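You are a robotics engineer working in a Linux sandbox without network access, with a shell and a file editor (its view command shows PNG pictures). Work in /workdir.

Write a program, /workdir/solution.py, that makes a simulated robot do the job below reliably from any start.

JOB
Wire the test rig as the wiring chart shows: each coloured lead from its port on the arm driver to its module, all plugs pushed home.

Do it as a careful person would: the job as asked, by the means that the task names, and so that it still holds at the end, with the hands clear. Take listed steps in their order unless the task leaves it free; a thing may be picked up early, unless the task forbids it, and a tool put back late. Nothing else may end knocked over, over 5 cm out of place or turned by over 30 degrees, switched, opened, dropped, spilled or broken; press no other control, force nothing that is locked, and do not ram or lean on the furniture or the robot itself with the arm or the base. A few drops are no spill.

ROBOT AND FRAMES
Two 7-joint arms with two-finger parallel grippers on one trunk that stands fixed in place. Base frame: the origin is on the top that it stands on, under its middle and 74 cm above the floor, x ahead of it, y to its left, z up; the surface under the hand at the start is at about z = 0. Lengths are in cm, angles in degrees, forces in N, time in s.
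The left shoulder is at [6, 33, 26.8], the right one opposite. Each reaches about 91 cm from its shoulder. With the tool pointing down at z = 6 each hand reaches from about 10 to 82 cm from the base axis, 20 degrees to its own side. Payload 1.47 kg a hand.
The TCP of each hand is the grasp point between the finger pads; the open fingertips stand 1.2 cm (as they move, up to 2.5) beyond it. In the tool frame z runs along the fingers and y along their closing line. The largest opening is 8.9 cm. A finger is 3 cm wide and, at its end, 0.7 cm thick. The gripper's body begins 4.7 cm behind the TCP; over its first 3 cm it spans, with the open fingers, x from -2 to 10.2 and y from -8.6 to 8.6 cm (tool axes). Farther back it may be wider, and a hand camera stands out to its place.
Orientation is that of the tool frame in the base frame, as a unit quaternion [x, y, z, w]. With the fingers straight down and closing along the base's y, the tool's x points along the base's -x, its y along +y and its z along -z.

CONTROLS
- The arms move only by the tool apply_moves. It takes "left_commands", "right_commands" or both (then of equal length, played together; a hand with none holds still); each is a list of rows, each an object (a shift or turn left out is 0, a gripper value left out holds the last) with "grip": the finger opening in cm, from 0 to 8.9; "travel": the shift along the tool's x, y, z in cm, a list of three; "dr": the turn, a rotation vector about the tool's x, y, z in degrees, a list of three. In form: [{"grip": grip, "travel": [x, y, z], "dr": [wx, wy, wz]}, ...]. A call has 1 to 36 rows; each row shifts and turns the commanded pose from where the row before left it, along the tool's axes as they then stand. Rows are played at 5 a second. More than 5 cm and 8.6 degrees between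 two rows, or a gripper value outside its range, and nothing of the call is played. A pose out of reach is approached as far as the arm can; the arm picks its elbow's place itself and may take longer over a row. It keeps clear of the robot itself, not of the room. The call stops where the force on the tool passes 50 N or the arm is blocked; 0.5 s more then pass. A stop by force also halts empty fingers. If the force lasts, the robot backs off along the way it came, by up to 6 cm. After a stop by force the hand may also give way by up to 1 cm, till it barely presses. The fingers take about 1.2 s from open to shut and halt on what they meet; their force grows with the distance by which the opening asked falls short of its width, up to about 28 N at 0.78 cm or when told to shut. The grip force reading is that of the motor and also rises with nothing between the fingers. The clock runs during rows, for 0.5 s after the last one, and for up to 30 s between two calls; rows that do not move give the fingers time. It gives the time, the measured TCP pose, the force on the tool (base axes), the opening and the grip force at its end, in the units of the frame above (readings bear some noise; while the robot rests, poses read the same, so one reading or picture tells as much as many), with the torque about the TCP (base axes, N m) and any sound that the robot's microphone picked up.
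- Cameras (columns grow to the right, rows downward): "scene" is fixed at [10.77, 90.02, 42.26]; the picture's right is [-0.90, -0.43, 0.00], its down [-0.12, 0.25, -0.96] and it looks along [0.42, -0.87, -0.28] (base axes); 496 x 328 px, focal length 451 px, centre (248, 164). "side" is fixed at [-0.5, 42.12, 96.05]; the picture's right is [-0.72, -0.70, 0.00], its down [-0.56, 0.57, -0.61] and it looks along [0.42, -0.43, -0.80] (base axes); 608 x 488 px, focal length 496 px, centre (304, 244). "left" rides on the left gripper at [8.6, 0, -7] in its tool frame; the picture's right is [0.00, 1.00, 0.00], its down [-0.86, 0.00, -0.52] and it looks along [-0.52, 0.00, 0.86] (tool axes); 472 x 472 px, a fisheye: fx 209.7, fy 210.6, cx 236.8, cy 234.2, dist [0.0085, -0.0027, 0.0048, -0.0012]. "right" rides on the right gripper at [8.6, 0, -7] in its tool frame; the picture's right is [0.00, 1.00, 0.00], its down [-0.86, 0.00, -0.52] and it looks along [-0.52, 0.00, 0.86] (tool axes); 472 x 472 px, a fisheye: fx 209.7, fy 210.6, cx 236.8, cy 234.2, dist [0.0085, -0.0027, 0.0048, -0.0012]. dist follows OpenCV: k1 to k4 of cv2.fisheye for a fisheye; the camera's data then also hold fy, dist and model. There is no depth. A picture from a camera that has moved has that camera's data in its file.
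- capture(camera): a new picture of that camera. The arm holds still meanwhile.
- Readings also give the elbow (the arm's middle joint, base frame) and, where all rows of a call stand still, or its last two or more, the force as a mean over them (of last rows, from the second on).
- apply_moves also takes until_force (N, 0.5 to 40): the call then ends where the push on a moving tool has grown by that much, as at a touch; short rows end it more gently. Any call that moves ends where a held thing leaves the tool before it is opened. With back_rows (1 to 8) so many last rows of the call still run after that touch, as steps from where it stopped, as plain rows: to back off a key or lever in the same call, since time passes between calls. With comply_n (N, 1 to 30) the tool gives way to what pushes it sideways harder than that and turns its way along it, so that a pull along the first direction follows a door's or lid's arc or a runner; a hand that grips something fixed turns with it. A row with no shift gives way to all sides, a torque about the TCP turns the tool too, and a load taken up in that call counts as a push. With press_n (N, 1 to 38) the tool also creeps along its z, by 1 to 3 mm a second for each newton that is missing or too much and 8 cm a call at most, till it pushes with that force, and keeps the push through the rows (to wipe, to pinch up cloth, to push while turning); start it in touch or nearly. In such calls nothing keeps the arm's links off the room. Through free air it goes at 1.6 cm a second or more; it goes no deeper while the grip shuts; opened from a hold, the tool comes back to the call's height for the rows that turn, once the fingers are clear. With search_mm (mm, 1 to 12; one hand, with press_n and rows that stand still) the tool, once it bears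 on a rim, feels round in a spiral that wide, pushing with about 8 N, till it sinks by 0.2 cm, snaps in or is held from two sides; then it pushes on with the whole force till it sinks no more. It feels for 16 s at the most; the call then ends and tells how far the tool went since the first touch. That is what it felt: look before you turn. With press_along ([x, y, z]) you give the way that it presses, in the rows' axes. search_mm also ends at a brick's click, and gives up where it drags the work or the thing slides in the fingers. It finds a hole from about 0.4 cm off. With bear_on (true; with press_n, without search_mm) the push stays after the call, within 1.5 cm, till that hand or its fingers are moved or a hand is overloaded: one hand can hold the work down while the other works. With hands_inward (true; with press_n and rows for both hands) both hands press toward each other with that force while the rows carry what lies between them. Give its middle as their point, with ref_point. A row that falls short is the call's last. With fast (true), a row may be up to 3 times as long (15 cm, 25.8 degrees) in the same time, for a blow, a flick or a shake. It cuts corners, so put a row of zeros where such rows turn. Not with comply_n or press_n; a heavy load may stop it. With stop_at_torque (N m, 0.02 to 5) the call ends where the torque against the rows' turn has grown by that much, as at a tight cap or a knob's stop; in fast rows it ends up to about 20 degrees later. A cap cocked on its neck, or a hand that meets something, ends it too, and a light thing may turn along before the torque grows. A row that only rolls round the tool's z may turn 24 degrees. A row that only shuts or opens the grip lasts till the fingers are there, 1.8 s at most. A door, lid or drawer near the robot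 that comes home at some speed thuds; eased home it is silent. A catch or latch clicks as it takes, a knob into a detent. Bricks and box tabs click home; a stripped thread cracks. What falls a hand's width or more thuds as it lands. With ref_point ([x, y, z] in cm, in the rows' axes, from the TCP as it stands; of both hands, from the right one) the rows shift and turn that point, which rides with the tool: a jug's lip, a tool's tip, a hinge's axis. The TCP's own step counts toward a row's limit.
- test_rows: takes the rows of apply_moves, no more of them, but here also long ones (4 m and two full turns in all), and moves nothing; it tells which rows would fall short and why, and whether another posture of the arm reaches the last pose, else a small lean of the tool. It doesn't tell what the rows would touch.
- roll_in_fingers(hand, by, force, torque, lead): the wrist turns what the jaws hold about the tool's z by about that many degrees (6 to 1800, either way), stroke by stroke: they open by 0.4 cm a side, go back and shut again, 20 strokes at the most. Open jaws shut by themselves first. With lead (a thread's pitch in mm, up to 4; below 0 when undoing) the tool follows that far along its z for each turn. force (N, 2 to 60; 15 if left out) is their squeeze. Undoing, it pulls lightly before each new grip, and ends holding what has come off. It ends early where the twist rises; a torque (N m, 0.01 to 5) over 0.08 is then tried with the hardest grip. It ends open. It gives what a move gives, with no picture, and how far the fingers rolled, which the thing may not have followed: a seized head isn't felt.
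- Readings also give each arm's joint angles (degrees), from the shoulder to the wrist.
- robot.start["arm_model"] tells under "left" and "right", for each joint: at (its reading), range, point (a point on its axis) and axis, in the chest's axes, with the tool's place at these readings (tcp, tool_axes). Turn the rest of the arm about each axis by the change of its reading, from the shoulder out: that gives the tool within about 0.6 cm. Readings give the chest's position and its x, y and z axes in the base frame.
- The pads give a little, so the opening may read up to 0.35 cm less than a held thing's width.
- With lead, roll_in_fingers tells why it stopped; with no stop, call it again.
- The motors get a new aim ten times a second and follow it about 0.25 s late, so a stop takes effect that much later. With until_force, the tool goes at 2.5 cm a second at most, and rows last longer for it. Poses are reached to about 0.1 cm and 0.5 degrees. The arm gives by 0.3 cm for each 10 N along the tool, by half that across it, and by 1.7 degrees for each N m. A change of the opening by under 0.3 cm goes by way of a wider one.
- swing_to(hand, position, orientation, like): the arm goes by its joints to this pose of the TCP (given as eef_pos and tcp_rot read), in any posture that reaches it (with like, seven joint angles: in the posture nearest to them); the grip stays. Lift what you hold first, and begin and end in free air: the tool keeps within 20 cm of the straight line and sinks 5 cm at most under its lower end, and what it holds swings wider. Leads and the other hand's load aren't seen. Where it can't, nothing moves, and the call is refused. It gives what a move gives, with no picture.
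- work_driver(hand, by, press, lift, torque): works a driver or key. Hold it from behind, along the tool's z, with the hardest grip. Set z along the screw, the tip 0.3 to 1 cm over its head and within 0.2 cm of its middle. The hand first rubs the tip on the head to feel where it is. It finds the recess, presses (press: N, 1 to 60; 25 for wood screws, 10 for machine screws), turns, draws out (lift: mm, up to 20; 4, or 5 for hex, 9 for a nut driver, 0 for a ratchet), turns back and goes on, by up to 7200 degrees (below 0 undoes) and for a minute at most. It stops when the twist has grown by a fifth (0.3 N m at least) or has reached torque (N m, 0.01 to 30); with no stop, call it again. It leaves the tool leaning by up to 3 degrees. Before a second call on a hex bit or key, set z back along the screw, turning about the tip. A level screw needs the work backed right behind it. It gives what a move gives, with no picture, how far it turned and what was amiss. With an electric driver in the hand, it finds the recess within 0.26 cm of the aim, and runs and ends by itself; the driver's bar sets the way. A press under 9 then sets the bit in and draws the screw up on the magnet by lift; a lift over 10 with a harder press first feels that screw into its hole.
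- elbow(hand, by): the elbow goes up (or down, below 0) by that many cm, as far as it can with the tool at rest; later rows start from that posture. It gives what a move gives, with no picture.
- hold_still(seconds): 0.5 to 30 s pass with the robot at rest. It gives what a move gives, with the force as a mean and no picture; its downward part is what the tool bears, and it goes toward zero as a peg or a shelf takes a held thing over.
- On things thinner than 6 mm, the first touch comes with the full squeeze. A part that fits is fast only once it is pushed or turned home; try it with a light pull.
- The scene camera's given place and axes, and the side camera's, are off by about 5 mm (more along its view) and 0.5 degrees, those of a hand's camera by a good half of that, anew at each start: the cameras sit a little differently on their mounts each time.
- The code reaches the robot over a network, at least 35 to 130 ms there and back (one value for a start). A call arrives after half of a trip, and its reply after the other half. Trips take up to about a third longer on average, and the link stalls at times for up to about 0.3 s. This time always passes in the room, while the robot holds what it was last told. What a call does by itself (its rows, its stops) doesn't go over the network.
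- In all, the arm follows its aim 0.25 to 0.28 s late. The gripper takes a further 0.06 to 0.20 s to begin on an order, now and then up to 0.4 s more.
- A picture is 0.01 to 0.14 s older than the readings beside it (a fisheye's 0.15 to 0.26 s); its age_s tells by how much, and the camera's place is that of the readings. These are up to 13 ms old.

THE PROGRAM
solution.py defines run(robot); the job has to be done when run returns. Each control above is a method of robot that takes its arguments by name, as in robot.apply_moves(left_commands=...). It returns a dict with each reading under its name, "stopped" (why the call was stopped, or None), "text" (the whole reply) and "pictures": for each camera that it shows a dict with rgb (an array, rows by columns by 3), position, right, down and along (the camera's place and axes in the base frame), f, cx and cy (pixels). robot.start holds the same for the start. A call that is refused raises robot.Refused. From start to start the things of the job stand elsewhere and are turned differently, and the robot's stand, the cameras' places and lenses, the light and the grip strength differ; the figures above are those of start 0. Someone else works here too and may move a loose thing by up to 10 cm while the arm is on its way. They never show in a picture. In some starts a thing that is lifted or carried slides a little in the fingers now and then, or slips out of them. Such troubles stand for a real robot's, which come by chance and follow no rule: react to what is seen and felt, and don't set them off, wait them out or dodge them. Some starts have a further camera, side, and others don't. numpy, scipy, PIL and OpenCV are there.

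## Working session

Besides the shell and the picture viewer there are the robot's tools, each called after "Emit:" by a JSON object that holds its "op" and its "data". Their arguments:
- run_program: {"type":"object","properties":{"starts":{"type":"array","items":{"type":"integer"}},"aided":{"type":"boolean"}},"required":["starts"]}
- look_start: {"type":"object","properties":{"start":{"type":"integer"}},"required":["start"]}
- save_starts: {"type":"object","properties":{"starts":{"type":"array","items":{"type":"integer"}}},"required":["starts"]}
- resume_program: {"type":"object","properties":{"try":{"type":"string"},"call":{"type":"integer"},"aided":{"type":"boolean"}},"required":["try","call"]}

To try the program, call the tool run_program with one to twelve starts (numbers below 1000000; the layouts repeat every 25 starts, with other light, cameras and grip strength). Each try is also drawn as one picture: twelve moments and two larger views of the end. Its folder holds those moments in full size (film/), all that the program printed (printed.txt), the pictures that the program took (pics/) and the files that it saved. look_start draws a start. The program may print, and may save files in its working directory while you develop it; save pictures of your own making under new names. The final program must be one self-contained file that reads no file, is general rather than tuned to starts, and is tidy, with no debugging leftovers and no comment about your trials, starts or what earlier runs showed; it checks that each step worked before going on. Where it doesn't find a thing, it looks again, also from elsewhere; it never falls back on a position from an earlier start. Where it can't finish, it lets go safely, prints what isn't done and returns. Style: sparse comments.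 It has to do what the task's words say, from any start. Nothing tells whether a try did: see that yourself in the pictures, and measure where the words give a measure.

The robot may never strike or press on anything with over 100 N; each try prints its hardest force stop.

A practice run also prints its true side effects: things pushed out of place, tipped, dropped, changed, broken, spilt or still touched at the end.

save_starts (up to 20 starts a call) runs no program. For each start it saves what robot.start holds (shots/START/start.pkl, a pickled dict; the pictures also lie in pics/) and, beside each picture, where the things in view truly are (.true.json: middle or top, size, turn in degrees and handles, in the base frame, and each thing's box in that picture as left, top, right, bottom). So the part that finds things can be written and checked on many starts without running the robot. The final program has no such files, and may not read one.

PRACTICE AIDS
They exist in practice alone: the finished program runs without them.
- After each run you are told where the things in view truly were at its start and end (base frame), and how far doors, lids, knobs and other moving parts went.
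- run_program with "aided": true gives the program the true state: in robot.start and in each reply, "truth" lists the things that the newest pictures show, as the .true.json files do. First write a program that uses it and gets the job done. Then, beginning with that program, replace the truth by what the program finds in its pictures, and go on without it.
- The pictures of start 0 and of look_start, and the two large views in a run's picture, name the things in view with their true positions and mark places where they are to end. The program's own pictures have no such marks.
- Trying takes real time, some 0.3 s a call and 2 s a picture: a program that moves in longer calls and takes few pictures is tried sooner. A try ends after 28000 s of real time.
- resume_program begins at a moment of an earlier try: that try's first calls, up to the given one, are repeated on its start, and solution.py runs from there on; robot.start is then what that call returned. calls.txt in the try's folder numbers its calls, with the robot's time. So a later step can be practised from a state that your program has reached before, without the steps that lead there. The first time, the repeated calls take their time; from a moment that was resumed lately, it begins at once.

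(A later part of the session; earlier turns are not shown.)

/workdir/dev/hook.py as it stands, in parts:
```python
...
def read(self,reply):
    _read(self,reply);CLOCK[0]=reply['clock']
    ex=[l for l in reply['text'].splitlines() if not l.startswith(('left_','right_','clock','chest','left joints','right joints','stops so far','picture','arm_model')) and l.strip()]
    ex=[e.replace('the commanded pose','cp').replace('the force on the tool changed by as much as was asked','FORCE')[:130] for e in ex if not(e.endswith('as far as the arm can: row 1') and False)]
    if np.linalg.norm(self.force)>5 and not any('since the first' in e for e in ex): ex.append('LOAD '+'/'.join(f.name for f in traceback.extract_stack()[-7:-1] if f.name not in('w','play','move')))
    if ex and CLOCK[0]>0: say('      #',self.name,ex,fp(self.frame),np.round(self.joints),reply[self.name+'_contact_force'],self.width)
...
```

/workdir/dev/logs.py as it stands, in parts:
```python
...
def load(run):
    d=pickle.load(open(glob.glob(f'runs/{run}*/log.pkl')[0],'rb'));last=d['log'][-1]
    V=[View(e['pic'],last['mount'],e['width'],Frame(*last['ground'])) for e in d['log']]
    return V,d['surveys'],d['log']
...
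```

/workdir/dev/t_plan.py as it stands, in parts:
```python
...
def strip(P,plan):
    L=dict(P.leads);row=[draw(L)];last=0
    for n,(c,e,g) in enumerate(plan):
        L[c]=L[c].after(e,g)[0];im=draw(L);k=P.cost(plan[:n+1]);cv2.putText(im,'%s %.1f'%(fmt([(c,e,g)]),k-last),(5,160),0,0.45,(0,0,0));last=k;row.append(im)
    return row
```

View /workdir/v/end_818_820.png

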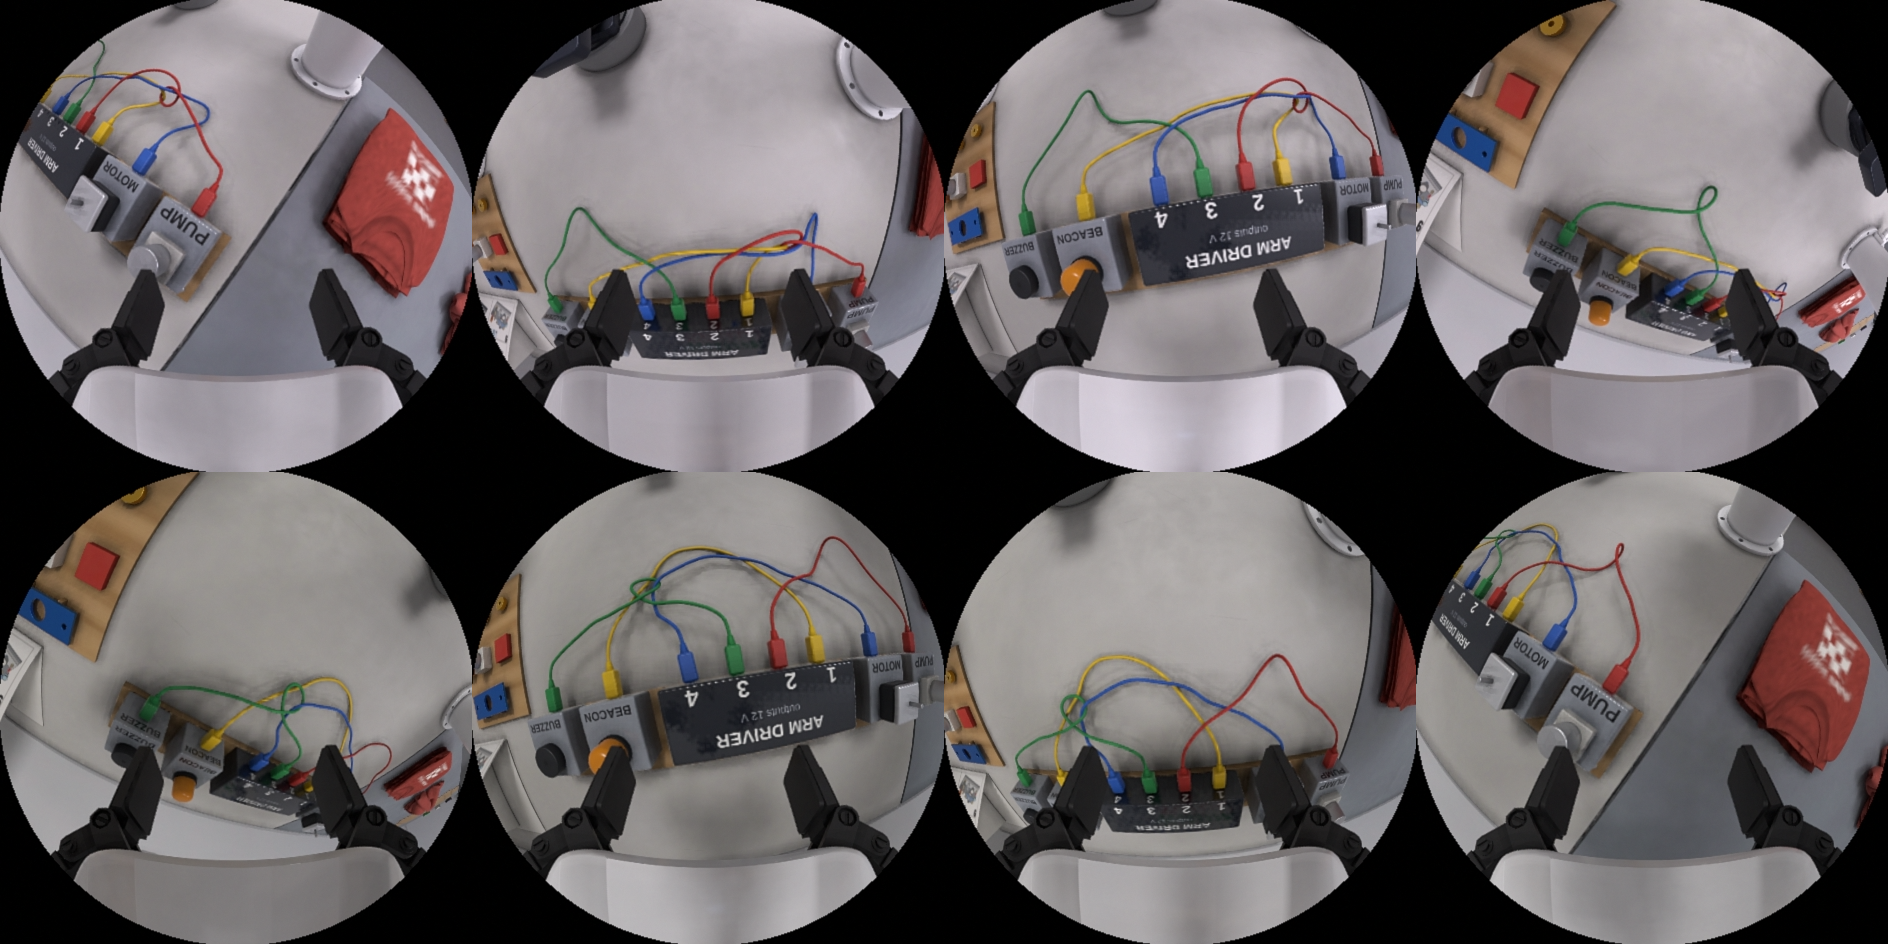

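Emit:
{"op": "run_program", "data": {"starts": [824,831,833,834,837,838,843,844,845,846,862,870]}}

```text
start 824: the program ran to its end; ended at 499 s after 278 calls; force stops 0; side effects: none; picture: runs/047_start824/film.png
truly, at the start (base frame, cm): yellow lead middle [20.4, -4.9, 0.3]; yellow plug middle [29.5, 3.3, 0.8], turned -65.0 degrees; yellow plug middle [32.5, -3.3, 0.8], turned -65.0 degrees; red lead middle [23.9, -20.6, 0.3]; red plug middle [32.2, -11.7, 0.8], turned -60.0 degrees; red plug middle [35.8, -17.9, 0.8], turned -60.0 degrees; green lead middle [25.2, 32.1, 0.3]; green plug middle [37.0, 35.2, 0.8], turned -93.0 degrees; green plug middle [36.7, 28.0, 0.8], turned -93.0 degrees; blue lead middle [21.7, 10.7, 0.3]; blue plug middle [32.9, 15.5, 0.8], turned -84.0 degrees; blue plug middle [33.7, 8.4, 0.8], turned -84.0 degrees; folded red t-shirt middle [24.0, 53.8, 3.1], turned -89.0 degrees; folded red t-shirt middle [24.3, 54.2, 1.0], turned -91.0 degrees
truly, at the end (base frame, cm): yellow lead middle [30.8, 2.7, 1.9]; yellow plug middle [40.9, 13.9, 4.0], turned -90.0 degrees; yellow plug middle [41.0, -8.5, 4.0], turned -91.0 degrees; red lead middle [30.7, 20.3, 2.2]; red plug middle [40.9, 31.5, 4.1], turned -90.0 degrees; red plug middle [40.9, 9.3, 4.0], turned -90.0 degrees; green lead middle [31.6, -6.2, 3.5]; green plug middle [41.0, -17.5, 4.0], turned -90.0 degrees; green plug middle [40.9, 4.7, 4.1], turned -90.0 degrees; blue lead middle [30.7, 11.3, 2.0]; blue plug middle [40.9, 22.5, 4.1], turned -90.0 degrees; blue plug middle [41.0, 0.1, 4.0], turned -90.0 degrees; relay middle [30.0, -44.0, 2.4], turned -90.0 degrees; vacuum pump middle [30.0, -37.8, 3.8], turned -90.0 degrees; clamp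 plate middle [38.0, -37.0, 2.3], turned -90.0 degrees; large parts board middle [29.5, -37.0, 1.0], turned -90.0 degrees
All leads are plugged in as the chart shows.

start 831: the program ran to its end; ended at 541 s after 300 calls; force stops 0; side effects: none; picture: runs/047_start831/film.png
truly, at the start (base frame, cm): yellow lead middle [32.7, 0.3, 0.3]; yellow plug middle [44.9, 0.7, 0.8], turned -106.0 degrees; yellow plug middle [42.9, -6.2, 0.8], turned -106.0 degrees; red lead middle [18.9, 0.8, 0.4]; red plug middle [31.1, 0.5, 0.8], turned -108.0 degrees; red plug middle [28.7, -6.3, 0.8], turned -109.0 degrees; green lead middle [29.2, 27.2, 0.3]; green plug middle [41.3, 28.9, 0.8], turned -100.0 degrees; green plug middle [40.2, 21.7, 0.8], turned -100.0 degrees; blue lead middle [28.2, 13.5, 0.3]; blue plug middle [40.1, 16.0, 0.8], turned -95.0 degrees; blue plug middle [39.5, 8.9, 0.8], turned -95.0 degrees; folded red t-shirt middle [29.0, 53.8, 3.1], turned -89.0 degrees; folded red t-shirt middle [29.3, 54.2, 1.0], turned -91.0 degrees; rubber pad middle [35.0, -30.8, 1.4], turned -90.0 degrees; thumb nut middle [26.7, -30.8, 1.5], turned -90.0 degrees
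truly, at the end (base frame, cm): yellow lead middle [35.8, 2.9, 1.9]; yellow plug middle [46.0, 13.9, 4.0], turned -90.0 degrees; yellow plug middle [46.0, -8.5, 4.0], turned -91.0 degrees; red lead middle [35.7, 20.5, 2.2]; red plug middle [45.9, 31.5, 4.1], turned -90.0 degrees; red plug middle [45.9, 9.3, 4.1], turned -90.0 degrees; green lead middle [36.7, -6.3, 3.4]; green plug middle [45.9, -17.5, 4.1], turned -90.0 degrees; green plug middle [46.0, 4.7, 4.0], turned -90.0 degrees; blue lead middle [35.7, 11.0, 2.2]; blue plug middle [45.9, 22.5, 4.1], turned -90.0 degrees; blue plug middle [45.9, 0.1, 4.1], turned -90.0 degrees; relay middle [35.0, -44.0, 2.4], turned -90.0 degrees; vacuum pump middle [35.0, -37.8, 3.8], turned -90.0 degrees; clamp plate middle [43.0, -37.0, 2.3], turned -90.0 degrees; thumb nut middle [26.7, -43.2, 1.5], turned -90.0 degrees
All leads are plugged in as the chart shows.

start 833: the program ran to its end; ended at 709 s after 391 calls; force stops 0; side effects: none; picture: runs/047_start833/film.png
truly, at the start (base frame, cm): yellow lead middle [25.8, 0.6, 0.3]; yellow plug middle [37.3, 4.6, 0.8], turned -88.0 degrees; yellow plug middle [37.5, -2.6, 0.8], turned -88.0 degrees; red lead middle [16.2, -9.1, 0.3]; red plug middle [28.4, -8.6, 0.8], turned -105.0 degrees; red plug middle [26.5, -15.6, 0.8], turned -105.0 degrees; green lead middle [26.1, 17.7, 0.3]; green plug middle [38.6, 20.6, 0.8], turned -89.0 degrees; green plug middle [36.8, 13.5, 0.8], turned -92.0 degrees; blue lead middle [26.2, 19.4, 0.4]; blue plug middle [36.7, 24.2, 0.8], turned -85.0 degrees; blue plug middle [38.8, 17.4, 0.8], turned -87.0 degrees; folded red t-shirt middle [24.0, 53.8, 3.1], turned -89.0 degrees; folded red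 t-shirt middle [24.3, 54.2, 1.0], turned -91.0 degrees; rubber pad middle [30.0, -30.8, 1.4], turned -90.0 degrees; thumb nut middle [21.7, -30.8, 1.5], turned -90.0 degrees
truly, at the end (base frame, cm): yellow lead middle [30.7, 2.8, 2.1]; yellow plug middle [40.9, 13.9, 4.0], turned -89.0 degrees; yellow plug middle [40.9, -8.5, 4.0], turned -91.0 degrees; red lead middle [31.5, 20.2, 3.8]; red plug middle [40.9, 9.3, 4.1], turned -90.0 degrees; red plug middle [40.9, 31.5, 4.1], turned -90.0 degrees; green lead middle [30.7, -6.1, 2.0]; green plug middle [40.9, 4.7, 4.0], turned -90.0 degrees; green plug middle [40.9, -17.4, 4.0], turned -92.0 degrees; blue lead middle [30.7, 11.3, 2.0]; blue plug middle [40.9, 22.5, 4.1], turned -90.0 degrees; blue plug middle [40.9, 0.1, 4.1], turned -91.0 degrees; relay middle [30.0, -44.0, 2.4], turned -90.0 degrees; vacuum pump middle [30.0, -37.8, 3.8], turned -90.0 degrees; clamp plate middle [38.0, -37.0, 2.3], turned -90.0 degrees; leaflet middle [55.9, -62.0, 15.4], turned -90.0 degrees
All leads are plugged in as the chart shows.

start 834: the program ran to its end; ended at 517 s after 285 calls; force stops 0; side effects: none; picture: runs/047_start834/film.png
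truly, at the start (base frame, cm): yellow lead middle [29.1, -1.5, 0.3]; yellow plug middle [37.3, 6.2, 0.8], turned -72.0 degrees; yellow plug middle [39.6, -0.6, 0.8], turned -72.0 degrees; red lead middle [11.6, -6.0, 0.3]; red plug middle [21.7, 0.8, 0.8], turned -73.0 degrees; red plug middle [23.8, -6.1, 0.8], turned -73.0 degrees; green lead middle [26.6, 28.3, 0.3]; green plug middle [38.4, 31.5, 0.8], turned -92.0 degrees; green plug middle [38.1, 24.3, 0.8], turned -92.0 degrees; blue lead middle [18.3, 6.8, 0.3]; blue plug middle [28.8, 13.2, 0.8], turned -76.0 degrees; blue plug middle [30.5, 6.2, 0.8], turned -76.0 degrees; folded red t-shirt middle [24.0, 53.8, 3.1], turned -89.0 degrees; folded red t-shirt middle [24.3, 54.2, 1.0], turned -91.0 degrees
truly, at the end (base frame, cm): yellow lead middle [31.2, 2.1, 1.9]; yellow plug middle [40.9, 13.8, 4.0], turned -87.0 degrees; yellow plug middle [40.9, -8.4, 4.0], turned -91.0 degrees; red lead middle [30.7, 20.6, 2.1]; red plug middle [40.9, 31.5, 4.1], turned -90.0 degrees; red plug middle [40.9, 9.3, 4.0], turned -91.0 degrees; green lead middle [32.3, -6.4, 3.2]; green plug middle [40.9, -17.5, 4.1], turned -91.0 degrees; green plug middle [40.9, 4.7, 4.0], turned -89.0 degrees; blue lead middle [30.7, 11.1, 2.2]; blue plug middle [40.9, 22.5, 4.1], turned -90.0 degrees; blue plug middle [41.0, 0.1, 4.0], turned -90.0 degrees; relay middle [30.0, -44.0, 2.4], turned -90.0 degrees; vacuum pump middle [30.0, -37.8, 3.8], turned -90.0 degrees; clamp plate middle [38.0, -37.0, 2.3], turned -90.0 degrees; large parts board middle [29.5, -37.0, 1.0], turned -90.0 degrees
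All leads are plugged in as the chart shows.

start 837: the program ran to its end; ended at 785 s after 434 calls; force stops 0; side effects: none; picture: runs/047_start837/film.png
truly, at the start (base frame, cm): yellow lead middle [26.7, -9.0, 0.4]; yellow plug middle [34.5, 0.4, 0.8], turned -61.0 degrees; yellow plug middle [38.5, -5.7, 0.8], turned -57.0 degrees; red lead middle [26.5, -12.6, 0.5]; red plug middle [38.9, -14.2, 0.8], turned -112.0 degrees; red plug middle [35.4, -20.5, 0.8], turned -111.0 degrees; green lead middle [23.5, 28.2, 0.4]; green plug middle [34.2, 34.1, 0.8], turned -78.0 degrees; green plug middle [35.5, 27.2, 0.8], turned -82.0 degrees; blue lead middle [27.7, 24.6, 0.3]; blue plug middle [39.6, 21.5, 0.8], turned -122.0 degrees; blue plug middle [35.6, 15.5, 0.8], turned -117.0 degrees; rubber pad middle [30.0, -30.8, 1.4], turned -90.0 degrees; thumb nut middle [21.7, -30.8, 1.5], turned -90.0 degrees; clamp plate middle [38.0, -37.0, 2.3], turned -90.0 degrees; vacuum pump middle [30.0, -37.8, 3.8], turned -90.0 degrees
truly, at the end (base frame, cm): yellow lead middle [31.1, 1.6, 2.9]; yellow plug middle [40.9, 13.8, 4.0], turned -88.0 degrees; yellow plug middle [41.0, -8.5, 4.0], turned -91.0 degrees; red lead middle [33.0, 16.3, 4.4]; red plug middle [40.9, 9.3, 4.1], turned -89.0 degrees; red plug middle [40.9, 31.4, 4.0], turned -87.0 degrees; green lead middle [32.5, -2.4, 4.0]; green plug middle [40.9, 4.8, 4.0], turned -91.0 degrees; green plug middle [41.0, -17.4, 4.0], turned -93.0 degrees; blue lead middle [32.7, 10.3, 3.0]; blue plug middle [40.9, 22.5, 4.0], turned 91.0 degrees; blue plug middle [40.9, 0.2, 4.0], turned -14.0 degrees; relay middle [30.0, -44.0, 2.4], turned -90.0 degrees; vacuum pump middle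 [30.0, -37.8, 3.8], turned -90.0 degrees; clamp plate middle [38.0, -37.0, 2.3], turned -90.0 degrees; large parts board middle [29.5, -37.0, 1.0], turned -90.0 degrees
All leads are plugged in as the chart shows.

start 838: the program ran to its end; ended at 594 s after 332 calls; force stops 0; side effects: none; picture: runs/047_start838/film.png
truly, at the start (base frame, cm): yellow lead middle [20.1, -3.1, 0.3]; yellow plug middle [29.6, 4.2, 0.8], turned -66.0 degrees; yellow plug middle [32.5, -2.4, 0.8], turned -66.0 degrees; red lead middle [16.9, -16.9, 0.3]; red plug middle [24.0, -6.9, 0.8], turned -53.0 degrees; red plug middle [28.4, -12.7, 0.8], turned -53.0 degrees; green lead middle [10.0, 15.2, 0.4]; green plug middle [20.0, 21.7, 0.8], turned -78.0 degrees; green plug middle [22.5, 14.8, 0.8], turned -74.0 degrees; blue lead middle [19.0, 15.3, 0.3]; blue plug middle [31.1, 17.0, 0.8], turned -98.0 degrees; blue plug middle [30.1, 9.9, 0.8], turned -99.0 degrees
truly, at the end (base frame, cm): yellow lead middle [25.8, 3.0, 1.8]; yellow plug middle [36.0, 13.9, 4.0], turned -90.0 degrees; yellow plug middle [35.9, -8.5, 4.1], turned -90.0 degrees; red lead middle [26.5, 20.2, 3.7]; red plug middle [36.0, 9.3, 4.0], turned -90.0 degrees; red plug middle [35.9, 31.5, 4.1], turned -90.0 degrees; green lead middle [26.6, -6.2, 3.5]; green plug middle [36.0, -17.5, 4.0], turned -90.0 degrees; green plug middle [35.9, 4.7, 4.1], turned -90.0 degrees; blue lead middle [25.7, 11.3, 2.0]; blue plug middle [35.9, 22.5, 4.0], turned -90.0 degrees; blue plug middle [35.9, 0.1, 4.1], turned -90.0 degrees; leaflet middle [50.9, -62.0, 15.4], turned -90.0 degrees; clamp plate middle [33.0, -37.0, 2.3], turned -90.0 degrees; relay middle [25.0, -44.0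, 2.4], turned -90.0 degrees; vacuum pump middle [25.0, -37.8, 3.8], turned -90.0 degrees
All leads are plugged in as the chart shows.

start 843: the program ran to its end; ended at 3177 s after 1970 calls; force stops 1, the hardest at 50 N; side effects: none; picture: runs/047_start843/film.png
truly, at the start (base frame, cm): yellow lead middle [14.1, -1.3, 0.4]; yellow plug middle [24.2, 5.6, 0.8], turned -68.0 degrees; yellow plug middle [25.9, -0.2, 0.8], turned -71.0 degrees; red lead middle [15.6, -5.9, 0.4]; red plug middle [27.7, -7.3, 0.8], turned -114.0 degrees; red plug middle [24.9, -13.8, 0.8], turned -113.0 degrees; green lead middle [18.3, 22.9, 0.4]; green plug middle [26.4, 31.8, 0.8], turned -59.0 degrees; green plug middle [30.3, 25.7, 0.8], turned -65.0 degrees; blue lead middle [22.3, 23.2, 0.4]; blue plug middle [34.0, 19.2, 0.8], turned -127.0 degrees; blue plug middle [29.4, 13.3, 0.8], turned -122.0 degrees; folded red t-shirt middle [19.0, 53.8, 3.1], turned -89.0 degrees; folded red t-shirt middle [19.3, 54.2, 1.0], turned -91.0 degrees; rubber pad middle [25.0, -30.8, 1.4], turned -90.0 degrees; clamp plate middle [33.0, -37.0, 2.3], turned -90.0 degrees
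truly, at the end (base frame, cm): yellow lead middle [30.9, 5.4, 4.3]; yellow plug middle [35.9, 13.8, 3.9], turned -88.0 degrees; yellow plug middle [35.9, -8.4, 4.0], turned -93.0 degrees; red lead middle [30.2, 23.6, 2.3]; red plug middle [36.0, 9.3, 4.0], turned -90.0 degrees; red plug middle [36.0, 31.5, 4.1], turned -148.0 degrees; green lead middle [31.1, -4.3, 3.1]; green plug middle [35.9, -17.4, 4.0], turned -92.0 degrees; green plug middle [35.9, 4.6, 4.0], turned -88.0 degrees; blue lead middle [28.0, 12.6, 3.3]; blue plug middle [35.9, 22.5, 4.0], turned -90.0 degrees; blue plug middle [35.9, 0.0, 4.0], turned -89.0 degrees; leaflet middle [50.9, -62.0, 15.4], turned -90.0 degrees; clamp plate middle [33.0, -37.0, 2.3], turned -90.0 degrees; relay middle [25.0, -44.0, 2.4], turned -90.0 degrees; vacuum pump middle [25.0, -37.8, 3.8], turned -90.0 degrees
All leads are plugged in as the chart shows.

start 844: the program ran to its end; ended at 523 s after 304 calls; force stops 0; side effects: none; picture: runs/047_start844/film.png
truly, at the start (base frame, cm): yellow lead middle [27.6, -3.3, 0.7]; yellow plug middle [37.1, 3.9, 0.8], turned -69.0 degrees; yellow plug middle [39.7, -2.8, 0.8], turned -69.0 degrees; red lead middle [25.0, -4.2, 0.3]; red plug middle [36.5, -8.2, 0.8], turned -126.0 degrees; red plug middle [32.2, -14.1, 0.8], turned -127.0 degrees; green lead middle [26.4, 24.0, 0.3]; green plug middle [37.1, 29.8, 0.8], turned -79.0 degrees; green plug middle [38.6, 22.7, 0.8], turned -79.0 degrees; blue lead middle [17.8, 2.9, 0.4]; blue plug middle [29.1, 7.8, 0.8], turned -83.0 degrees; blue plug middle [29.7, 0.6, 0.8], turned -84.0 degrees; rubber pad middle [30.0, -30.8, 1.4], turned -90.0 degrees
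truly, at the end (base frame, cm): yellow lead middle [30.8, 2.5, 2.1]; yellow plug middle [40.9, 13.9, 4.0], turned -89.0 degrees; yellow plug middle [40.9, -8.5, 4.0], turned -89.0 degrees; red lead middle [31.5, 20.0, 3.6]; red plug middle [40.9, 9.3, 4.0], turned -90.0 degrees; red plug middle [40.9, 31.5, 4.1], turned -89.0 degrees; green lead middle [30.9, -6.3, 1.8]; green plug middle [40.9, 4.7, 4.1], turned -90.0 degrees; green plug middle [41.0, -17.5, 4.0], turned -90.0 degrees; blue lead middle [30.7, 11.5, 1.9]; blue plug middle [40.9, 22.5, 4.0], turned -89.0 degrees; blue plug middle [40.9, 0.1, 4.0], turned -91.0 degrees; relay middle [30.0, -44.0, 2.4], turned -90.0 degrees; vacuum pump middle [30.0, -37.8, 3.8], turned -90.0 degrees; clamp plate middle [38.0, -37.0, 2.3], turned -90.0 degrees; large parts board middle [29.5, -37.0, 1.0], turned -90.0 degrees
All leads are plugged in as the chart shows.

start 845: the program ran to its end; ended at 583 s after 336 calls; force stops 0; side effects: none; picture: runs/047_start845/film.png
truly, at the start (base frame, cm): yellow lead middle [24.4, 3.0, 0.3]; yellow plug middle [36.1, 6.5, 0.8], turned -90.0 degrees; yellow plug middle [36.0, -0.7, 0.8], turned -90.0 degrees; red lead middle [23.5, -16.7, 0.3]; red plug middle [33.4, -9.5, 0.8], turned -71.0 degrees; red plug middle [35.7, -16.3, 0.8], turned -71.0 degrees; green lead middle [18.9, 20.1, 0.5]; green plug middle [27.4, 28.8, 0.8], turned -64.0 degrees; green plug middle [30.9, 22.6, 0.8], turned -60.0 degrees; blue lead middle [19.5, 17.5, 0.4]; blue plug middle [31.4, 15.2, 0.8], turned -119.0 degrees; blue plug middle [28.0, 8.7, 0.8], turned -116.0 degrees; rubber pad middle [30.0, -30.8, 1.4], turned -90.0 degrees; thumb nut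 middle [21.7, -30.8, 1.5], turned -90.0 degrees; clamp plate middle [38.0, -37.0, 2.3], turned -90.0 degrees; folded red t-shirt middle [24.0, 53.8, 3.1], turned -89.0 degrees
truly, at the end (base frame, cm): yellow lead middle [30.8, 2.8, 1.7]; yellow plug middle [41.0, 13.9, 4.0], turned -90.0 degrees; yellow plug middle [41.0, -8.5, 4.0], turned -91.0 degrees; red lead middle [31.8, 20.4, 3.1]; red plug middle [40.9, 9.3, 4.0], turned -90.0 degrees; red plug middle [41.0, 31.5, 4.0], turned -90.0 degrees; green lead middle [33.5, -5.3, 3.4]; green plug middle [41.0, 4.7, 4.0], turned -90.0 degrees; green plug middle [40.9, -17.4, 4.0], turned 106.0 degrees; blue lead middle [32.2, 8.1, 2.5]; blue plug middle [41.0, 22.5, 4.0], turned -90.0 degrees; blue plug middle [41.0, 0.1, 4.0], turned -89.0 degrees; relay middle [30.0, -44.0, 2.4], turned -90.0 degrees; vacuum pump middle [30.0, -37.8, 3.8], turned -90.0 degrees; clamp plate middle [38.0, -37.0, 2.3], turned -90.0 degrees; large parts board middle [29.5, -37.0, 1.0], turned -90.0 degrees
All leads are plugged in as the chart shows.

start 846: the program ran to its end; ended at 519 s after 296 calls; force stops 0; side effects: none; picture: runs/047_start846/film.png
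truly, at the start (base frame, cm): yellow lead middle [26.5, 1.9, 0.5]; yellow plug middle [38.6, 5.7, 0.8], turned -85.0 degrees; yellow plug middle [37.7, -0.8, 0.8], turned -85.0 degrees; red lead middle [25.4, -4.7, 0.4]; red plug middle [37.1, -8.1, 0.8], turned -121.0 degrees; red plug middle [33.2, -14.0, 0.8], turned -124.0 degrees; green lead middle [26.8, 28.5, 0.3]; green plug middle [35.1, 37.5, 0.8], turned -60.0 degrees; green plug middle [38.7, 31.2, 0.8], turned -60.0 degrees; blue lead middle [31.0, 8.2, 0.3]; blue plug middle [38.8, 17.6, 0.8], turned -57.0 degrees; blue plug middle [42.7, 11.5, 0.8], turned -57.0 degrees; rubber pad middle [35.0, -25.8, 1.4], turned -90.0 degrees; thumb nut middle [26.7, -25.8, 1.5], turned -90.0 degrees; folded red t-shirt middle [29.0, 58.8, 3.1], turned -89.0 degrees; clamp plate middle [43.0, -32.0, 2.3], turned -90.0 degrees
truly, at the end (base frame, cm): yellow lead middle [37.7, 10.0, 2.9]; yellow plug middle [45.9, 18.8, 4.0], turned -88.0 degrees; yellow plug middle [45.9, -3.4, 4.0], turned -93.0 degrees; red lead middle [39.6, 20.4, 3.6]; red plug middle [45.9, 14.2, 4.0], turned -88.0 degrees; red plug middle [45.9, 36.4, 4.0], turned -86.0 degrees; green lead middle [36.8, -1.3, 3.1]; green plug middle [45.9, -12.5, 4.1], turned -90.0 degrees; green plug middle [45.9, 9.7, 4.0], turned -90.0 degrees; blue lead middle [35.8, 16.4, 1.8]; blue plug middle [45.9, 27.5, 4.0], turned -90.0 degrees; blue plug middle [45.9, 5.1, 4.0], turned -90.0 degrees; relay middle [35.0, -39.0, 2.4], turned -90.0 degrees; vacuum pump middle [35.0, -32.8, 3.8], turned -90.0 degrees; thumb nut middle [26.7, -38.2, 1.5], turned -90.0 degrees; pump chassis middle [31.0, -57.0, 4.1], turned -90.0 degrees
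All leads are plugged in as the chart shows.

start 862: the program ran to its end; ended at 693 s after 409 calls; force stops 0; side effects: none; picture: runs/047_start862/film.png
truly, at the start (base frame, cm): yellow lead middle [26.7, -9.0, 0.4]; yellow plug middle [34.5, 0.4, 0.8], turned -61.0 degrees; yellow plug middle [38.5, -5.7, 0.8], turned -57.0 degrees; red lead middle [26.5, -12.6, 0.5]; red plug middle [38.9, -14.2, 0.8], turned -112.0 degrees; red plug middle [35.4, -20.5, 0.8], turned -111.0 degrees; green lead middle [23.5, 28.2, 0.4]; green plug middle [34.2, 34.1, 0.8], turned -78.0 degrees; green plug middle [35.5, 27.2, 0.8], turned -82.0 degrees; blue lead middle [27.7, 24.6, 0.3]; blue plug middle [39.6, 21.5, 0.8], turned -122.0 degrees; blue plug middle [35.6, 15.5, 0.8], turned -117.0 degrees; rubber pad middle [30.0, -30.8, 1.4], turned -90.0 degrees; clamp plate middle [38.0, -37.0, 2.3], turned -90.0 degrees; thumb nut middle [21.7, -30.8, 1.5], turned -90.0 degrees; vacuum pump middle [30.0, -37.8, 3.8], turned -90.0 degrees
truly, at the end (base frame, cm): yellow lead middle [33.0, 3.5, 2.9]; yellow plug middle [40.9, 13.8, 3.9], turned -87.0 degrees; yellow plug middle [40.9, -8.4, 4.0], turned -92.0 degrees; red lead middle [33.6, 16.3, 4.2]; red plug middle [40.9, 9.3, 4.0], turned -90.0 degrees; red plug middle [40.9, 31.4, 4.0], turned -87.0 degrees; green lead middle [32.9, -3.2, 2.9]; green plug middle [40.9, 4.7, 4.0], turned -90.0 degrees; green plug middle [40.9, -17.5, 4.1], turned -91.0 degrees; blue lead middle [30.8, 12.3, 3.4]; blue plug middle [41.0, 22.5, 4.0], turned -90.0 degrees; blue plug middle [40.9, 0.1, 4.1], turned -90.0 degrees; relay middle [30.0, -44.0, 2.4], turned -90.0 degrees; vacuum pump middle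 [30.0, -37.8, 3.8], turned -90.0 degrees; clamp plate middle [38.0, -37.0, 2.3], turned -90.0 degrees; large parts board middle [29.5, -37.0, 1.0], turned -90.0 degrees
All leads are plugged in as the chart shows.

start 870: the program ran to its end; ended at 863 s after 517 calls; force stops 0; side effects: none; picture: runs/047_start870/film.png
truly, at the start (base frame, cm): yellow lead middle [24.4, 3.0, 0.3]; yellow plug middle [36.1, 6.5, 0.8], turned -90.0 degrees; yellow plug middle [36.0, -0.7, 0.8], turned -90.0 degrees; red lead middle [23.5, -16.7, 0.3]; red plug middle [33.4, -9.5, 0.8], turned -71.0 degrees; red plug middle [35.7, -16.4, 0.8], turned -71.0 degrees; green lead middle [18.9, 20.1, 0.5]; green plug middle [27.4, 28.8, 0.8], turned -64.0 degrees; green plug middle [30.9, 22.5, 0.8], turned -60.0 degrees; blue lead middle [19.5, 17.5, 0.4]; blue plug middle [31.4, 15.2, 0.8], turned -119.0 degrees; blue plug middle [28.0, 8.7, 0.8], turned -116.0 degrees; rubber pad middle [30.0, -30.8, 1.4], turned -90.0 degrees; clamp plate middle [38.0, -37.0, 2.3], turned -90.0 degrees; folded red t-shirt middle [24.0, 53.8, 3.1], turned -89.0 degrees; folded red t-shirt middle [24.3, 54.2, 1.0], turned -91.0 degrees
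truly, at the end (base frame, cm): yellow lead middle [30.9, 4.0, 3.5]; yellow plug middle [40.9, 13.8, 4.0], turned -88.0 degrees; yellow plug middle [41.0, -8.5, 4.0], turned -91.0 degrees; red lead middle [30.8, 19.4, 2.1]; red plug middle [41.0, 31.5, 4.0], turned -89.0 degrees; red plug middle [40.9, 9.3, 4.1], turned -90.0 degrees; green lead middle [33.3, -2.2, 4.4]; green plug middle [40.9, -17.4, 4.0], turned 137.0 degrees; green plug middle [40.9, 4.8, 3.9], turned -92.0 degrees; blue lead middle [31.8, 13.5, 2.2]; blue plug middle [41.0, 22.5, 4.0], turned -89.0 degrees; blue plug middle [40.9, 0.2, 4.0], turned -92.0 degrees; relay middle [30.0, -44.0, 2.4], turned -90.0 degrees; vacuum pump middle [30.0, -37.8, 3.8], turned -90.0 degrees; clamp plate middle [38.0, -37.0, 2.3], turned -90.0 degrees; large parts board middle [29.5, -37.0, 1.0], turned -90.0 degrees
All leads are plugged in as the chart shows.
```

```bash
cd /workdir; md5sum solution.py final_v2.py; cat runs/047_start843/printed.txt; echo; ls runs/047_start843/pics | wc -l; awk '{print $4}' runs/047_start843/calls.txt | sort | uniq -c; grep -v -E 'apply_moves$|hold_still$|capture$|elbow$|swing_to$' runs/047_start843/calls.txt | head; cat dev/hook.py | head -80; ls dev
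```

```text
7933bedbab4d7664adf826857e75acb2  solution.py
7933bedbab4d7664adf826857e75acb2  final_v2.py
All leads are plugged in as the chart shows.

776
   1151 apply_moves
    384 capture
      4 elbow
    384 hold_still
     47 swing_to


import pickle,time,sys,traceback
np.set_printoptions(precision=2,suppress=True,linewidth=200)
LOG=[];T0=time.time();CLOCK=[0];SURV=[];LIMIT=2000
OUT=open('log.txt','w') if 'NOLOG' not in globals() else None
def say(*a): print('%4.0f/%5.1f'%(time.time()-T0,CLOCK[0]),*a,file=OUT,flush=True)
def fp(f): return '(%.2f %.2f %.2f y%.0f p%.1f)'%(*f.o,f.yaw,f.pitch)
def _look(self):
    self.read(self.robot.hold_still(seconds=0.5))
    r=self.robot.capture(camera=self.name)
    tags=[f.name for f in traceback.extract_stack()[-5:-1]]
    LOG.append(dict(pic=r['pictures'][self.name],width=self.width,frame=(self.frame.o,self.frame.A),ground=(self.ground.o,self.ground.A),tags=tags,truth=r.get('truth'),mount=self.mount.copy(),clock=CLOCK[0]))
    if CLOCK[0]>LIMIT: raise Stuck('debug time limit')
    v=View(r['pictures'][self.name],self.mount,self.width,self.ground);v.n=len(LOG)-1
    return v
Hand.look=_look
_read=Hand.read
def read(self,reply):
    _read(self,reply);CLOCK[0]=reply['clock']
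    ex=[l for l in reply['text'].splitlines() if not l.startswith(('left_','right_','clock','chest','left joints','right joints','stops so far','picture','arm_model')) and l.strip()]
    ex=[e.replace('the commanded pose','cp').replace('the force on the tool changed by as much as was asked','FORCE')[:130] for e in ex if not(e.endswith('as far as the arm can: row 1') and False)]
    if np.linalg.norm(self.force)>5 and not any('since the first' in e for e in ex): ex.append('LOAD '+'/'.join(f.name for f in traceback.extract_stack()[-7:-1] if f.name not in('w','play','move')))
    if ex and CLOCK[0]>0: say('      #',self.name,ex,fp(self.frame),np.round(self.joints),reply[self.name+'_contact_force'],self.width)
Hand.read=read
def trace(owner,name,fmt=lambda r,*a,**k:repr(r)):
    g=globals() if owner is None else None
    f=g[name] if g else getattr(owner,name)
    def w(*a,**k):
        r=f(*a,**k)
        t=fmt(r,*a,**k)
        if t: say(name,t)
        return r
    if g: g[name]=w
    else: setattr(owner,name,w)
def fmtplan(plan): return ' '.join('%s%d>%s'%(c[0],e,str(g).replace(' ','')) for c,e,g in plan)
trace(None,'find_rig',lambda r,*a:fp(r[0])+' %.2f'%r[1])
trace(None,'adjust',lambda r,*a:fp(r[0])+' %d %s'%(r[1],a[2]) if a[3]<0.5 else '')
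trace(None,'read_chart')
def _fit(r,views,colour,guess,spread,*a,**k):
    if sys._getframe(2).f_code.co_name in('take','check_hold'): return '  #%d %s d=%s'%(views[0].n,fp(r[0]),fp(guess.inv()*r[0]))+str(np.array(r[1]))
trace(None,'fit_plug',_fit)
def _bench(r,b,views,seated):
    SURV.append(([v.n for v in views],dict(seated)))
    return 'S%d %s'%(len(SURV)-1,b.complete)+''.join('\n        %-6s'%c+' | '.join('%s %s q%.2f'%(p.socket,fp(p.pose),p.quality) for p in b.plugs[c])+' L=%.1f'%span(b.wires[c]) for c in b.wires)
trace(Bench,'__init__',_bench)
trace(Planner,'improve',lambda r,s,*a:'%.1f (%.1f) %s'%(s.cost(r),s.cost(r[:1]),fmtplan(r)))
trace(Job,'ways',lambda r,*a:str(r[:2]))
for n in('take','carry','check_hold','press','insert','push_home','tug','draw_out'):
    trace(Job,n,lambda r,s,*a,**k:'%s hand %s %s w=%.2f %s'%(r,fp(s.hand.frame),np.round(s.hand.joints).astype(int),s.hand.width,'plug '+fp(s.hand.frame*s.held) if s.held else ''))
trace(Job,'carry_out',lambda r,s,*a:'===== %s %s'%(a,r))
trace(Hand,'move',lambda r,s,*a,**k:'' if r or s.stopped else 'SHORT want %s got %s %s'%(fp(a[-1]),fp(s.frame),np.round(s.joints)))
_st=Hand.straighten
def straighten(self):
    j=self.joints;_st(self)
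    if j is not self.joints: say('straighten',np.round(j),np.round(self.joints))
Hand.straighten=straighten
_run=run
def run(robot):
    try: _run(robot)
    except Exception: traceback.print_exc(file=sys.stdout)
    finally: pickle.dump(dict(log=LOG,surveys=SURV),open('log.pkl','wb'))
trace(Hand,'grip',lambda r,s,o:'   -> %.2f at %s'%(s.width,fp(s.frame)) if o==0 and s.width>0.1 and abs(s.width-1.6)>0.06 else '')
_bw=Hand.bend_wrist
def bend_wrist(self):
    j=self.joints;_bw(self)
    if j is not self.joints: say('BEND',np.round(j),np.round(self.joints))
Hand.bend_wrist=bend_wrist
ba0.py
base.py
bylayout.py
cam.py
cmp.py
ed.py
elbows.py
exp.sh
exp1.py
exp2.py
exp3.py
exp4.py
hook.py
ik.py
layouts.py
lib.py
logs.py
miss.py
mont.py
pick.py
replan.py
sheet.py
stress.py
sum.sh
t_plan.py
t_rig.py
t_trace.py
takes.py
x1.py
x2.py
x3.py
x4.py
x5.py
x6.py
x_swing.py
```

View /workdir/runs/047_start843/film.png

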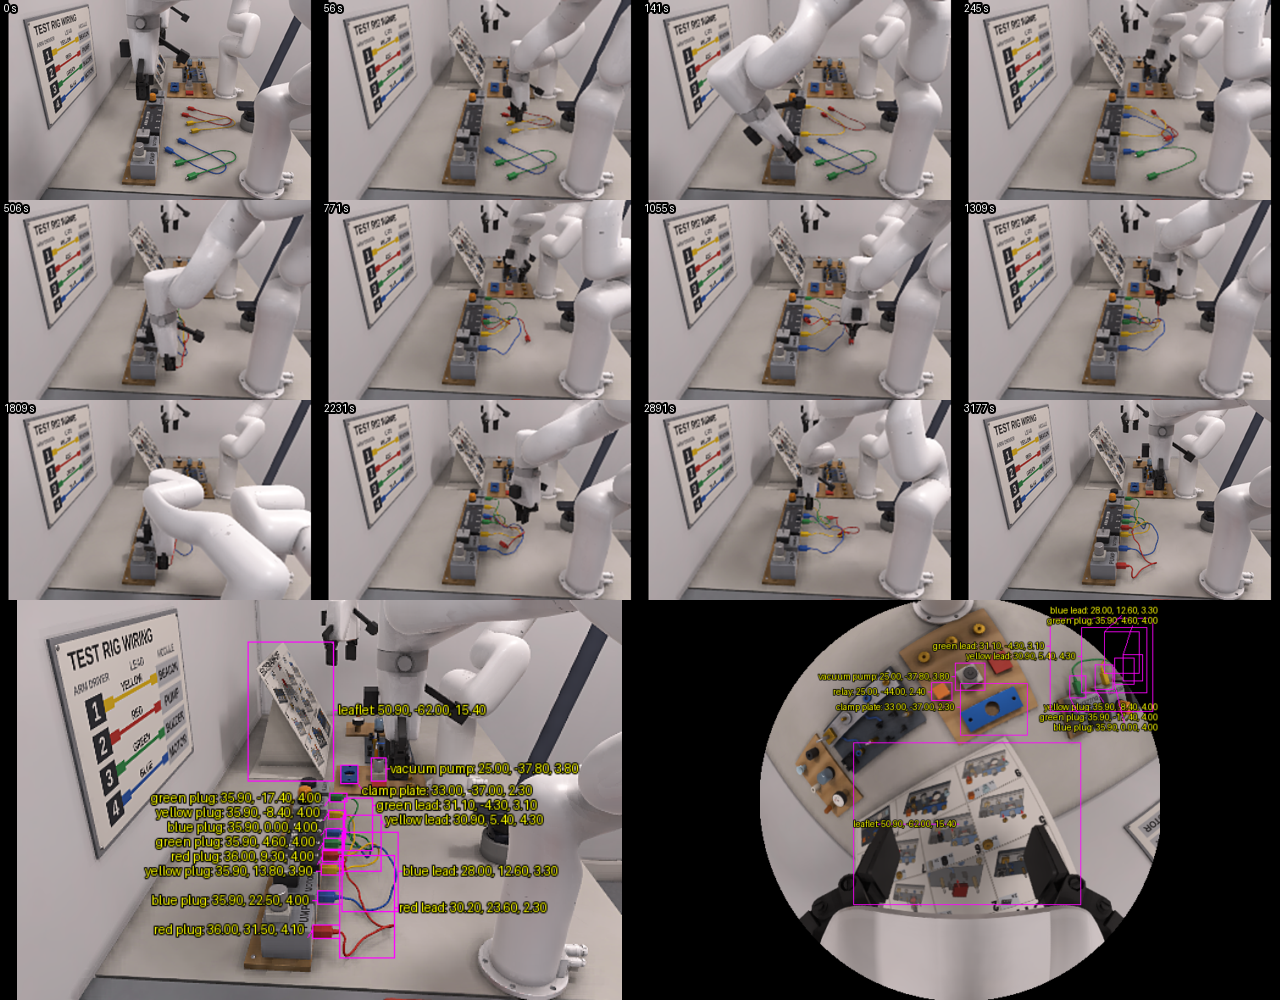

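```bash
cd /workdir; ls runs/047_start843/pics | head -8; python3 - <<'P'
import glob,cv2,json,numpy as np
fs=sorted(glob.glob('runs/047_start843/pics/*left.png'),key=lambda f:int(f.split('/')[-1].split('_')[0]))
print(len(fs)); print(open(fs[10][:-4]+'.json').read()[:900])
caps=[l.split() for l in open('runs/047_start843/calls.txt') if l.strip().endswith('capture')]
print(len(caps))
P
```

```text
000_left.json
000_left.png
000_right.json
000_right.png
000_scene.json
000_scene.png
000_side.json
000_side.png
385
{"position": [15.62, 10.81, 23.73], "right": [0.0884, 0.9961, 0.0002], "down": [0.8935, -0.0794, 0.442], "along": [0.4403, -0.039, -0.897], "f": 209.7, "cx": 236.8, "cy": 234.2, "fy": 210.6, "dist": [0.0085, -0.0027, 0.0048, -0.0012], "model": "fisheye", "age_s": 0.236}
384
```

```bash
cd /workdir; cat > dev/surv.py <<'P'
"""Contact sheet of one survey view per survey: surv.py RUN FIRST LAST"""
import glob,cv2,json,sys,numpy as np
d,a,b=sys.argv[1],int(sys.argv[2]),int(sys.argv[3])
fs=sorted(glob.glob(f'runs/{d}/pics/*left.png'),key=lambda f:int(f.split('/')[-1].split('_')[0]))[1:]
caps=[l.split() for l in open(f'runs/{d}/calls.txt') if l.strip().endswith('capture')]
out=[]
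for f,c in zip(fs,caps):
    j=json.load(open(f[:-4]+'.json'));al=j['along'];r=j['right']
    if abs(al[0]-0.15)<0.06 and abs(r[0]-0.17)<0.06 and j['position'][2]>15:
        im=cv2.imread(f)[40:270,70:470]
        cv2.putText(im,f'{len(out)}: {c[1]}s #{c[0]}',(5,16),0,0.55,(255,255,255),3);cv2.putText(im,f'{len(out)}: {c[1]}s #{c[0]}',(5,16),0,0.55,(0,0,0),1)
        out.append(im)
print(len(out))
out=out[a:b]
while len(out)%5: out.append(0*out[0])
cv2.imwrite('v/surv.png',np.vstack([np.hstack(out[i:i+5]) for i in range(0,len(out),5)]))
P
python3 dev/surv.py 047_start843 0 25; cp v/surv.png v/surv843a.png;  python3 dev/surv.py 047_start843 25 70; cp v/surv.png v/surv843b.png
```

```text
68
68
```

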